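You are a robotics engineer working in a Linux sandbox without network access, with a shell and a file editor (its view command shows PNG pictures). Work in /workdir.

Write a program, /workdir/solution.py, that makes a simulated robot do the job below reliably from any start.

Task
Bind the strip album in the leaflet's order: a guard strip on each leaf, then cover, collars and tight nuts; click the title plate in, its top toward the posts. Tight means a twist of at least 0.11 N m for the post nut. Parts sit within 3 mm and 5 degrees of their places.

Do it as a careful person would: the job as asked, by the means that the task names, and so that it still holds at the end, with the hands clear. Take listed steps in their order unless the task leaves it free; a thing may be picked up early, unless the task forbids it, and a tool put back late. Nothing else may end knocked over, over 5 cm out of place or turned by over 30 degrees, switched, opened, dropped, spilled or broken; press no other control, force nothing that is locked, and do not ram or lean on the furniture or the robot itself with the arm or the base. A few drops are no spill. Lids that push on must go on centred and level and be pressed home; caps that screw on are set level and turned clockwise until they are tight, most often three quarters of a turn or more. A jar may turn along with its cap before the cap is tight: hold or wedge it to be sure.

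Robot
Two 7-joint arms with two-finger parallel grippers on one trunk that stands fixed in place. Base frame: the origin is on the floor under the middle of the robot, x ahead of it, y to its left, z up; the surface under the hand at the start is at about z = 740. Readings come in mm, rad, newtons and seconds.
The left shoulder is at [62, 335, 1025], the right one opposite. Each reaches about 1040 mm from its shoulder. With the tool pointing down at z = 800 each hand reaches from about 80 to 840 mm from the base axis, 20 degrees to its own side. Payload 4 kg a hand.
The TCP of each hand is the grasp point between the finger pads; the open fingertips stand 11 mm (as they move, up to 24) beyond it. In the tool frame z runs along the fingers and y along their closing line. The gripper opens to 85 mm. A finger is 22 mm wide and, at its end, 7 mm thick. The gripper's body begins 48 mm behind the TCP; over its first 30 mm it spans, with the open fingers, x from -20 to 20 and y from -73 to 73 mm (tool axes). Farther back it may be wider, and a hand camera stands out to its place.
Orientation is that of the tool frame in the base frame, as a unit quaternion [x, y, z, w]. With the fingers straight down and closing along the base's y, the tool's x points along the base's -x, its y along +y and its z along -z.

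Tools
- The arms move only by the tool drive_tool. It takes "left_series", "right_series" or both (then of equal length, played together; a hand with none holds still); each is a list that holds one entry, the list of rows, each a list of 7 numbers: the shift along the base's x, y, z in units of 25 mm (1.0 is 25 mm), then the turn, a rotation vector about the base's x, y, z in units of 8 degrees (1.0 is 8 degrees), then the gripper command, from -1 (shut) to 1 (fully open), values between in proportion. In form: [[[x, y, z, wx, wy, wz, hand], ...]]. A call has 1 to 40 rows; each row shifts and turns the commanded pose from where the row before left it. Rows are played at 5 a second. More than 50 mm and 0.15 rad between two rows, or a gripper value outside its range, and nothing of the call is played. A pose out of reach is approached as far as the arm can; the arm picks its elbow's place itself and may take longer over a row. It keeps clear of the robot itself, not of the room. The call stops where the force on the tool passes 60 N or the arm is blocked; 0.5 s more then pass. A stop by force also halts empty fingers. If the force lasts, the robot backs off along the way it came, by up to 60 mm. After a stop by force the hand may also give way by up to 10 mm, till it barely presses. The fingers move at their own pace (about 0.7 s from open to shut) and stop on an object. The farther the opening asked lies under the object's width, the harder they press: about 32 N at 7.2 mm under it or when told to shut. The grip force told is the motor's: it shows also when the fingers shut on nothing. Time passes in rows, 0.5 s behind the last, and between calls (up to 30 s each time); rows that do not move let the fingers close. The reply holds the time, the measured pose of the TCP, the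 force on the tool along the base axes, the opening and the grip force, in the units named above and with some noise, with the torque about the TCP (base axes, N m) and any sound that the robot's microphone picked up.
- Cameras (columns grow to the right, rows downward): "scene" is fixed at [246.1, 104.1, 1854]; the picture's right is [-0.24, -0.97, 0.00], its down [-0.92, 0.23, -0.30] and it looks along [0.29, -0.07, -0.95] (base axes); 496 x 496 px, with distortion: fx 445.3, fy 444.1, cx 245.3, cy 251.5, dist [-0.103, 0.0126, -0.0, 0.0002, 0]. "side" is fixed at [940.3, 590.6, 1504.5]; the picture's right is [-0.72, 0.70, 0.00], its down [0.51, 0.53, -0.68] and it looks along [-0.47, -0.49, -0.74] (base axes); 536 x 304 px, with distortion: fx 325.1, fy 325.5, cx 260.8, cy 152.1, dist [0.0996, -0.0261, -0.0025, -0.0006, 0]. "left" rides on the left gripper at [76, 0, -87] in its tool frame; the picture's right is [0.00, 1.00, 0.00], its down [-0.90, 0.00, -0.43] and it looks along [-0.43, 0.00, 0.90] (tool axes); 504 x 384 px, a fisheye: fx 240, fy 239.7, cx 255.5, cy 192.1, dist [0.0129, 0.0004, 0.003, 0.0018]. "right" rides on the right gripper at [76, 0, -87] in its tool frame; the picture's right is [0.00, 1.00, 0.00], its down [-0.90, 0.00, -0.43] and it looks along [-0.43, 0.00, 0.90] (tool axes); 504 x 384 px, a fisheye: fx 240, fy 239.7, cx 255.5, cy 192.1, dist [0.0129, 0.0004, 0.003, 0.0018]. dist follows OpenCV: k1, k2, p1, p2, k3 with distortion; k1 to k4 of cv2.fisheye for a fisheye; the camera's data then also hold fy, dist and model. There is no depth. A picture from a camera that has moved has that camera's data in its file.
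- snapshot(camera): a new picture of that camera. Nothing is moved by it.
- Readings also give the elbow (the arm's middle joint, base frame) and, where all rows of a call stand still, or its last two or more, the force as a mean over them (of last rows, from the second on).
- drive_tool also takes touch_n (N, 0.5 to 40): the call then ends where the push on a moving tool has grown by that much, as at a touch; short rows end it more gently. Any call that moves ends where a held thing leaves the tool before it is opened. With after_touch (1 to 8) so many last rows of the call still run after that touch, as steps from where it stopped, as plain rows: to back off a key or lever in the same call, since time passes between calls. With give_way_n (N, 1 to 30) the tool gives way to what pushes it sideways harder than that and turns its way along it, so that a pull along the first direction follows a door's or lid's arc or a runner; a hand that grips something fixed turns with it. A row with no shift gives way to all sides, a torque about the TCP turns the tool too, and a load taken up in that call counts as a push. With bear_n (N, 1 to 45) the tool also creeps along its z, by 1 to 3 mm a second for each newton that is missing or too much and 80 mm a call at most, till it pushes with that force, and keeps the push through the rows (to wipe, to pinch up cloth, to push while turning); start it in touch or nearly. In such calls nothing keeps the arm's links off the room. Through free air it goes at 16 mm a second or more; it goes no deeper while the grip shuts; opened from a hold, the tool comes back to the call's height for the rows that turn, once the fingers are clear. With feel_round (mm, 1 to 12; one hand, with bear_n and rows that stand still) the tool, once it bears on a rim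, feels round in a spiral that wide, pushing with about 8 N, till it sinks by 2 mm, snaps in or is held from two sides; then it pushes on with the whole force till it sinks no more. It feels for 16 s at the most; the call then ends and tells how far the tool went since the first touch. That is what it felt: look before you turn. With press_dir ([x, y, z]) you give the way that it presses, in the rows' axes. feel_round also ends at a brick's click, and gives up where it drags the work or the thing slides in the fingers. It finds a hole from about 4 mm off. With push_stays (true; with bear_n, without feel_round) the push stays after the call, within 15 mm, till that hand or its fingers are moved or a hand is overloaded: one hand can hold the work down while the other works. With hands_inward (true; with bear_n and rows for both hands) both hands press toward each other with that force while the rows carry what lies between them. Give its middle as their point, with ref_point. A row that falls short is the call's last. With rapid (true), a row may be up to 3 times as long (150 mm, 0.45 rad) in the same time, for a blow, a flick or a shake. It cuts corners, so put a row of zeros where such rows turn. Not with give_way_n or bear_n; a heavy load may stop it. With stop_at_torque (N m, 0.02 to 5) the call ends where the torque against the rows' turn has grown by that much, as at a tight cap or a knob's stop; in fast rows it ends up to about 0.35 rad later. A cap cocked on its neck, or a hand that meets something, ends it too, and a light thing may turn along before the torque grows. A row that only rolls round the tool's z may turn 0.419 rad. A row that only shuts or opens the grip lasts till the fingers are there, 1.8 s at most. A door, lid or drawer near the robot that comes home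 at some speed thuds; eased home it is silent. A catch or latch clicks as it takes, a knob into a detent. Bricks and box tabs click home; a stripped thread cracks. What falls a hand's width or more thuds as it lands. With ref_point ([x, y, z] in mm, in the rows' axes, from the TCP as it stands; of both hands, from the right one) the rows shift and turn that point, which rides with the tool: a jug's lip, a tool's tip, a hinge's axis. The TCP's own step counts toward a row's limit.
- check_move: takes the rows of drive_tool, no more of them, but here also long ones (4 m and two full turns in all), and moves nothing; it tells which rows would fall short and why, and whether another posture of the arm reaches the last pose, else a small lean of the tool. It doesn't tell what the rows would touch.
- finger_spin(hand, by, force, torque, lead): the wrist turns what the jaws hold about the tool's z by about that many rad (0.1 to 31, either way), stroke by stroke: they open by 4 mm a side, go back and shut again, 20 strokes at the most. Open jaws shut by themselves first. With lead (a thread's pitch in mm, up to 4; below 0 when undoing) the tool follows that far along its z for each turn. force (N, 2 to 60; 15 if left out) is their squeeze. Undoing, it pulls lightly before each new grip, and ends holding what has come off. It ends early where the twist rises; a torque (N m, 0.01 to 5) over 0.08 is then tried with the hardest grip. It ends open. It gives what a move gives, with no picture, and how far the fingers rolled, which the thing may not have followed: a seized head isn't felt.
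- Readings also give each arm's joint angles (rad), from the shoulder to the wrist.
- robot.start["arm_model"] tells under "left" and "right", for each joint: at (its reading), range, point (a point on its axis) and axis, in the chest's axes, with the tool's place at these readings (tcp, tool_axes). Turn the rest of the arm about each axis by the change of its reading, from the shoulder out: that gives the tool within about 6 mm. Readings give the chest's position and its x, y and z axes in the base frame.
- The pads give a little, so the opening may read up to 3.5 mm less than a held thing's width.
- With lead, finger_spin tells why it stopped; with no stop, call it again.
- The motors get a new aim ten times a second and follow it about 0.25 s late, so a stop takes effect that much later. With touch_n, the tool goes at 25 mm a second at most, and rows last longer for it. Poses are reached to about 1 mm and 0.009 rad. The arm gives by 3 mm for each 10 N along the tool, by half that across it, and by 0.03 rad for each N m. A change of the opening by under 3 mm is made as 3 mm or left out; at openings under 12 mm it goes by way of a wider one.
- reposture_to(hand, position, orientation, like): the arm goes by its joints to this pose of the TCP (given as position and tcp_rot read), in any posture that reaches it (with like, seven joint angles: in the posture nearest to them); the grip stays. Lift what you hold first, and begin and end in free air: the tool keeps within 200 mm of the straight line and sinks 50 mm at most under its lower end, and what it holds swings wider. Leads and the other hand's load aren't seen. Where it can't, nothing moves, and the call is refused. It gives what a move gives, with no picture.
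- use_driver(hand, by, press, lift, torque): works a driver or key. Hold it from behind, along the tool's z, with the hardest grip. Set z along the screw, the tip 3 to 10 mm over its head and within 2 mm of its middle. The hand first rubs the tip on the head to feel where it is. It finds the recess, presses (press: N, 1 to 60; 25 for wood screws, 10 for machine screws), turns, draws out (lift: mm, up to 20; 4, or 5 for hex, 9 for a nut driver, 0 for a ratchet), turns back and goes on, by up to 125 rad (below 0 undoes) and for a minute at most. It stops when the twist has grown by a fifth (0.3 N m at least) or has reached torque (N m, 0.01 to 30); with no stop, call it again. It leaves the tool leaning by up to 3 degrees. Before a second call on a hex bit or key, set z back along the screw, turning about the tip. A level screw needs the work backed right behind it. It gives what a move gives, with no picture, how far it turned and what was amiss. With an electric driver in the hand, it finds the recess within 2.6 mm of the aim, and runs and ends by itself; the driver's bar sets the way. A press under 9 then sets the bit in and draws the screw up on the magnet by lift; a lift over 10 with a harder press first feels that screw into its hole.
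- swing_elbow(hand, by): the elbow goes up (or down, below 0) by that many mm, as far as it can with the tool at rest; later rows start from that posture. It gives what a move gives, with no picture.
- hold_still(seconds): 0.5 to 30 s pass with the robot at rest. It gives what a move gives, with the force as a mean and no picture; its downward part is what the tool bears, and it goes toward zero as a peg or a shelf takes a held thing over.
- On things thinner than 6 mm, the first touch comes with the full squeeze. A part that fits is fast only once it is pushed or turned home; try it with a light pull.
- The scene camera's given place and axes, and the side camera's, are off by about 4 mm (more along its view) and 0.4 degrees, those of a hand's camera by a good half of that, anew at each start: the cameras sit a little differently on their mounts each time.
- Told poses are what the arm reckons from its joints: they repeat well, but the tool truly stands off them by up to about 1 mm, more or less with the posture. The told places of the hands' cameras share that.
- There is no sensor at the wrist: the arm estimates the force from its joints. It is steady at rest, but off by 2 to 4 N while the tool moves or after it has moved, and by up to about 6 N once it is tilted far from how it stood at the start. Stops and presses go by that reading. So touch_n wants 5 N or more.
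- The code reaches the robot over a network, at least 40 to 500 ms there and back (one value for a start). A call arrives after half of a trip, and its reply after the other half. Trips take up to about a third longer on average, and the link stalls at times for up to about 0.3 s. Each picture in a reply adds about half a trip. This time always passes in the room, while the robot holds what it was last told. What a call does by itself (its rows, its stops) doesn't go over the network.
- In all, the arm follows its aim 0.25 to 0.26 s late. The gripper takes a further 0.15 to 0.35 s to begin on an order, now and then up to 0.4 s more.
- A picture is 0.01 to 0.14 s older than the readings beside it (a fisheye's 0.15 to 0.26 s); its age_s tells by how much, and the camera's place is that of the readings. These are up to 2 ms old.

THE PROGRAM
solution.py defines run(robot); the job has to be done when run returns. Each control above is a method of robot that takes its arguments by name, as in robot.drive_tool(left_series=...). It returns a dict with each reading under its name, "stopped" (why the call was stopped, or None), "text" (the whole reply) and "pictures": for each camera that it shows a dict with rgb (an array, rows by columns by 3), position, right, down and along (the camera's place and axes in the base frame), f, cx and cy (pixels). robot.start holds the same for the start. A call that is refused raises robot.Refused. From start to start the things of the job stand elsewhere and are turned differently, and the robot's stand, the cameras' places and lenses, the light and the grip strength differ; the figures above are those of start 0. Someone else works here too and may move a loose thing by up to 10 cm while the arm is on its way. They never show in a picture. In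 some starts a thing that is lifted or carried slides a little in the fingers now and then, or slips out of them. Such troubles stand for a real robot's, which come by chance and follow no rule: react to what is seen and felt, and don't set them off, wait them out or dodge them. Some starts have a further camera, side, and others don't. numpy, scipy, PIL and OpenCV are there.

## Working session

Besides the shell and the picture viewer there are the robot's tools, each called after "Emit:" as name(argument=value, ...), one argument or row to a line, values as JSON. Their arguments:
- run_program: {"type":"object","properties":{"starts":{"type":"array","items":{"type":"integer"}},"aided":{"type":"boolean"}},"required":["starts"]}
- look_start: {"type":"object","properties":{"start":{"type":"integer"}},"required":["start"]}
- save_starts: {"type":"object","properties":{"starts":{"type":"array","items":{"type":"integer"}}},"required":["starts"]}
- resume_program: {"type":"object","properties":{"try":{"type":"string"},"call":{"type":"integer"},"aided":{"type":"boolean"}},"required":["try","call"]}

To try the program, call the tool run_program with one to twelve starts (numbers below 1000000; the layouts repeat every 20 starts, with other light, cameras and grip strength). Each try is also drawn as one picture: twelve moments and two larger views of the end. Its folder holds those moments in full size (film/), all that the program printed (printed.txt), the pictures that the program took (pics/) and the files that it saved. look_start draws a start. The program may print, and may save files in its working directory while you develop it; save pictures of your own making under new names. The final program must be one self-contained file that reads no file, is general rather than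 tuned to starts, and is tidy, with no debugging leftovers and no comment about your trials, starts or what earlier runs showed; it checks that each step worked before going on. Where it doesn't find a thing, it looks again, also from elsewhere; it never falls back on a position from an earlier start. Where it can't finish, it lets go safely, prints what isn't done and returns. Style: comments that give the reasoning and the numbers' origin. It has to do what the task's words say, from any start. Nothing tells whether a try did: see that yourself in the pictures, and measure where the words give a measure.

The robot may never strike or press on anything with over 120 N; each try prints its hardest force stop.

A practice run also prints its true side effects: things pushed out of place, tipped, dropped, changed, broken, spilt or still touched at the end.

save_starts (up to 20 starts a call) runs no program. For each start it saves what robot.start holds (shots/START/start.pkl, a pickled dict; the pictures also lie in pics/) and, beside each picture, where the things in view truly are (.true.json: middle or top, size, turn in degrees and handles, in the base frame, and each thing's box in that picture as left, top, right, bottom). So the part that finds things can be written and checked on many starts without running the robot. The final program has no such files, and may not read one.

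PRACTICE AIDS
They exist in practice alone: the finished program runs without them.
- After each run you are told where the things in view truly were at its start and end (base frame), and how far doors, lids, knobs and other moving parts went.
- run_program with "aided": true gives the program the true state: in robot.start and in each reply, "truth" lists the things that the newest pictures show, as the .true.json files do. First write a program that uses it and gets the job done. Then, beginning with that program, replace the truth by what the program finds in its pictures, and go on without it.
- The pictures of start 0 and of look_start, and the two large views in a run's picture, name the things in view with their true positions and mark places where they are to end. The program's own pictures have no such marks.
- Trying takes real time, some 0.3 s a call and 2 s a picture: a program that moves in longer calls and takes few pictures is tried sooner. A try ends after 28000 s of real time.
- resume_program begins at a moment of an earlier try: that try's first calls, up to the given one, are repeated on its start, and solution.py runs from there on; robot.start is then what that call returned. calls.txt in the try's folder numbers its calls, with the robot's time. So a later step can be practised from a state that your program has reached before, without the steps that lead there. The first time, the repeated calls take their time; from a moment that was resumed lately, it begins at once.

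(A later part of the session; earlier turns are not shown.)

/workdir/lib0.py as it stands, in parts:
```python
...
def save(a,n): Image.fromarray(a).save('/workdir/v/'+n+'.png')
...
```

View /workdir/v/s.png

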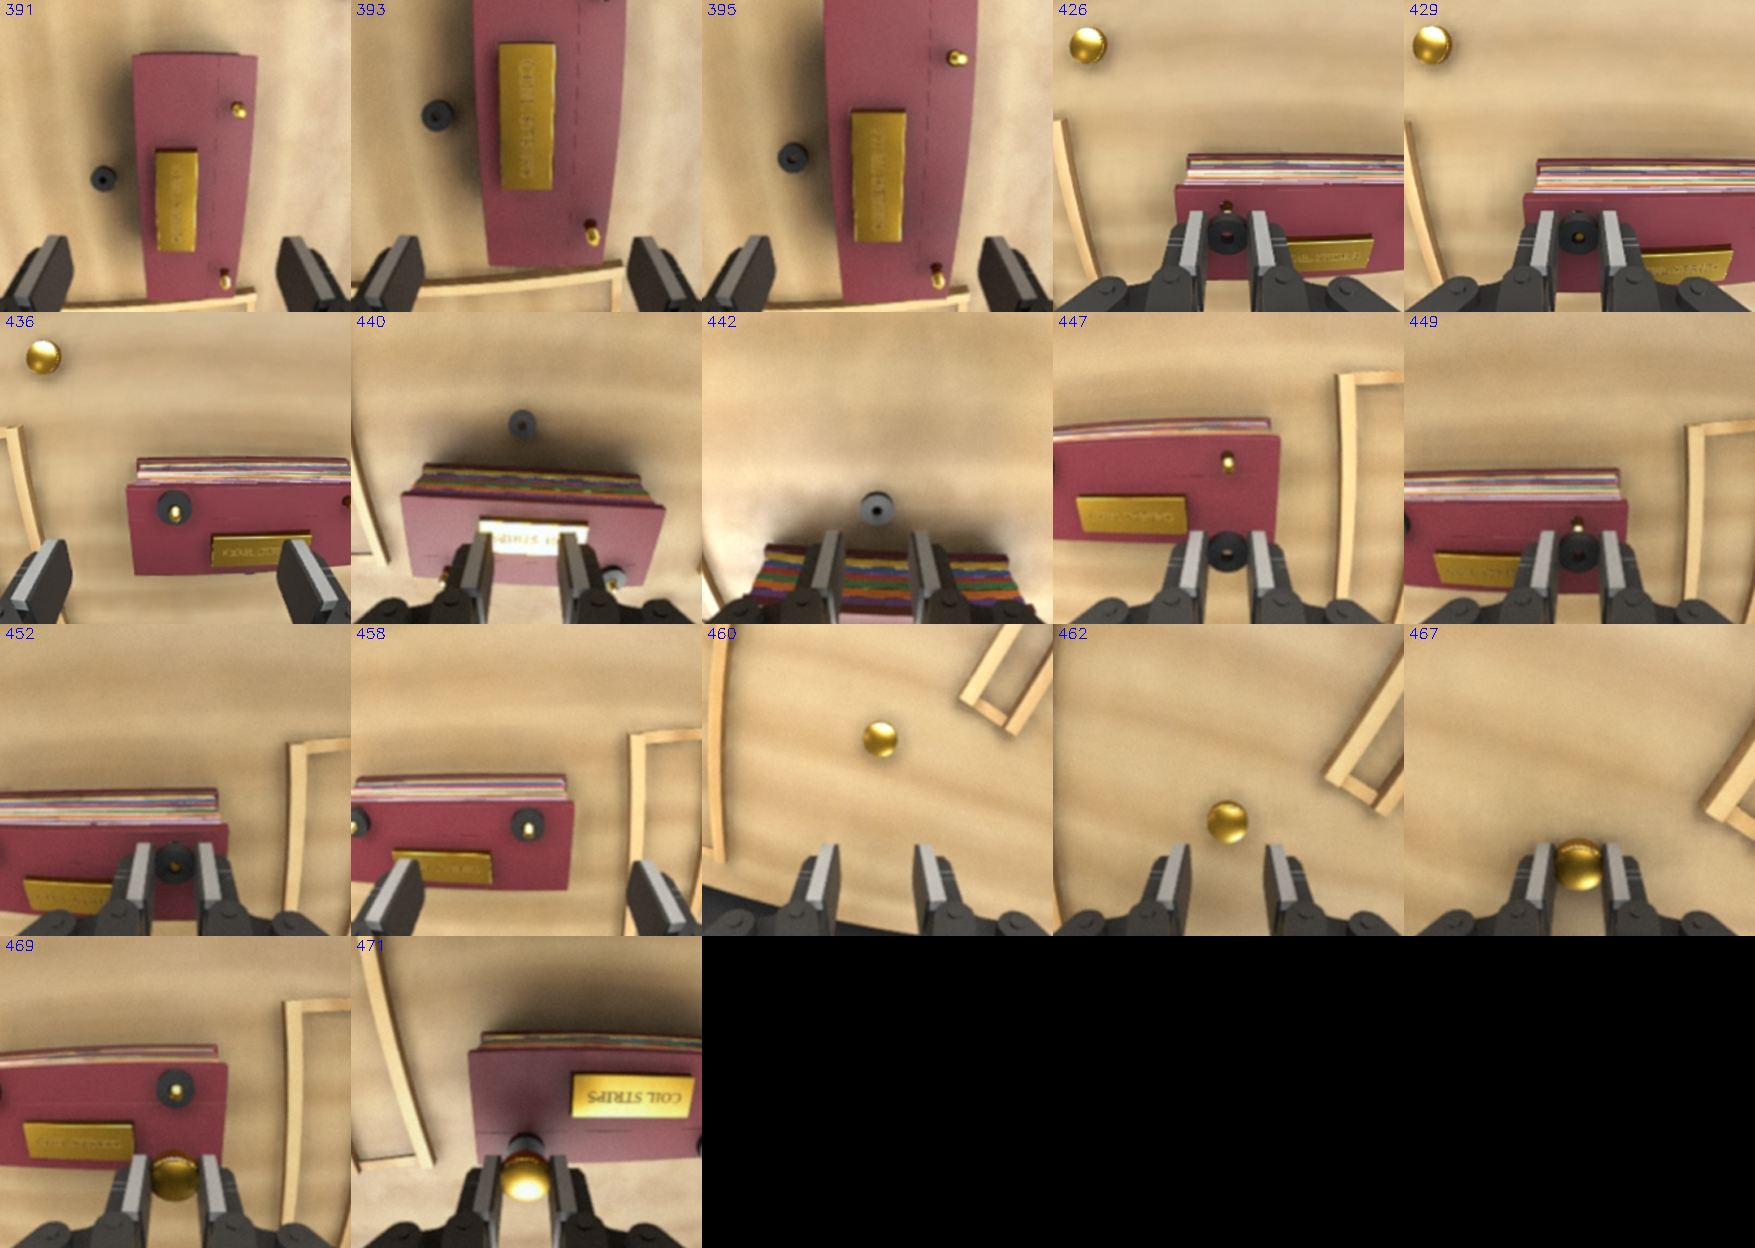

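```bash
cd /workdir && cat > t_260.py <<'EOF'
import glob
from dev import *
num=lambda f:int(f.split('/')[-1].split('_')[0])
ims=[]
for s,a,b in ((260,314,336),(262,270,294)):
    fs=sorted(glob.glob(f'runs/055_start{s}/pics/*.png'),key=num)
    sel=[f for f in fs if a<=num(f)<=b][:8]
    for f in sel:
        im=cv2.resize(cv2.imread(f)[...,::-1],(504,384))[30:320,70:440].copy()
        cv2.putText(im,f'{s}:{num(f)}',(4,14),0,0.5,(0,0,255),1); ims.append(im)
    while len(ims)%4: ims.append(ims[0]*0)
save(np.vstack([np.hstack(ims[i:i+4]) for i in range(0,len(ims),4)]),'s')
EOF
python t_260.py; cmp solution.py final_055.py && echo final-in-place
```

```text
final-in-place
```

View /workdir/v/s.png

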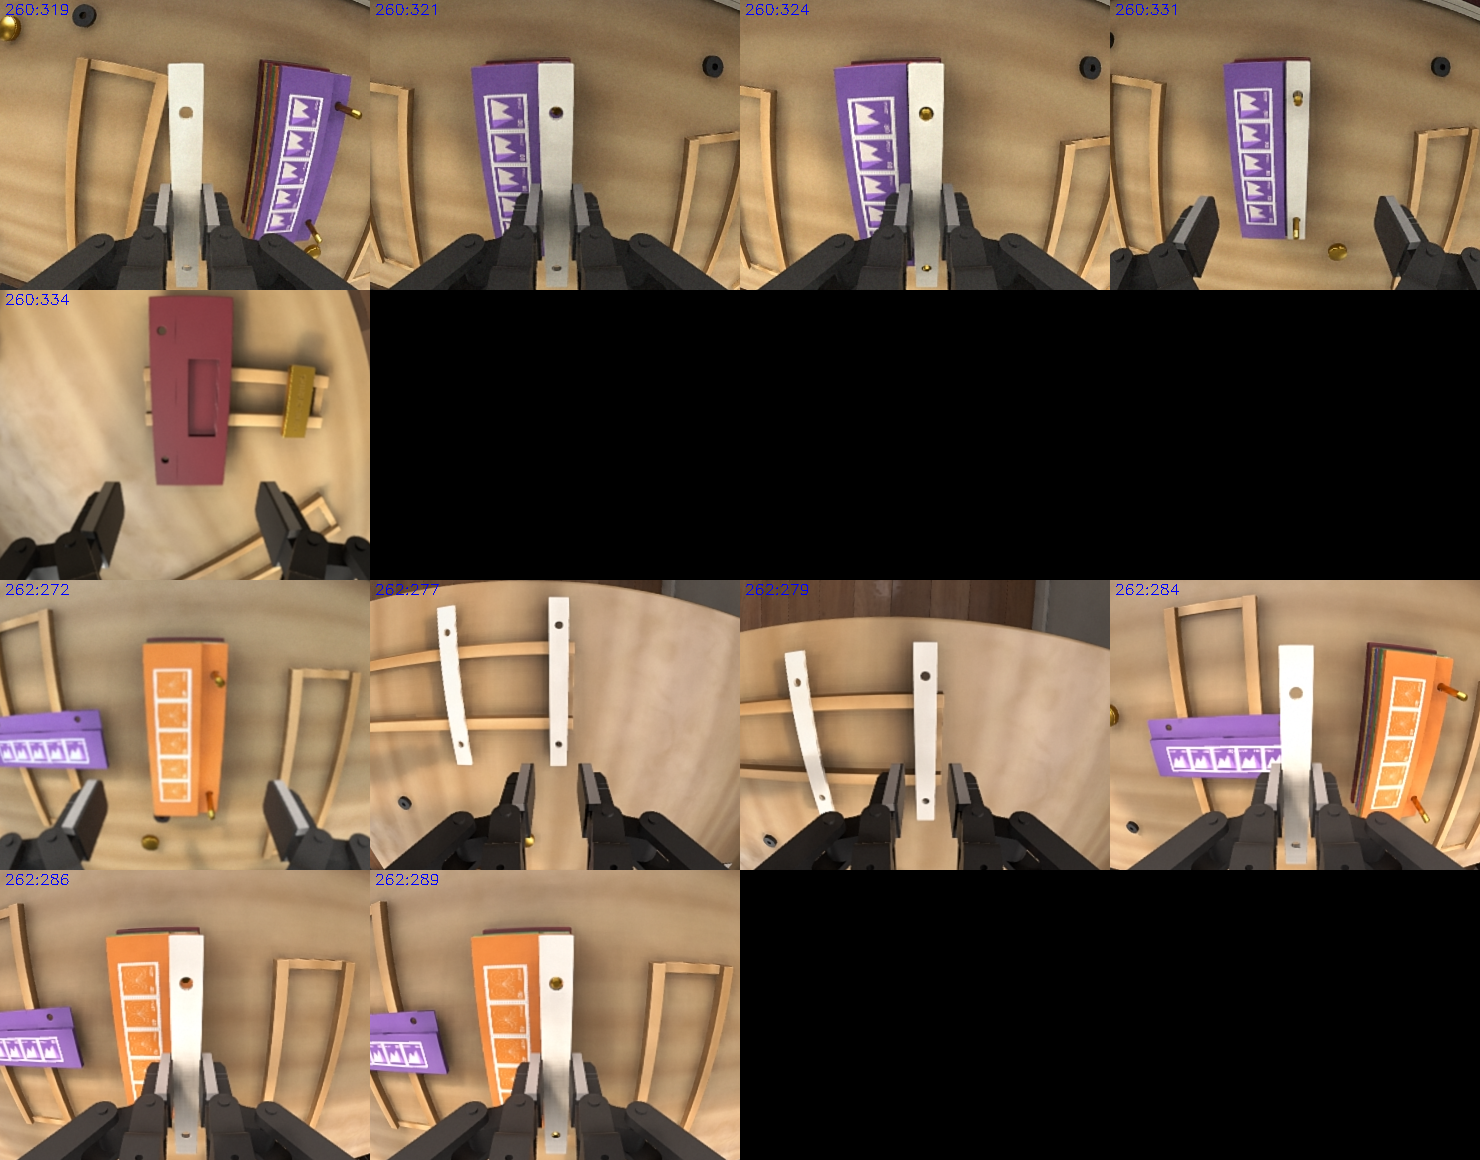

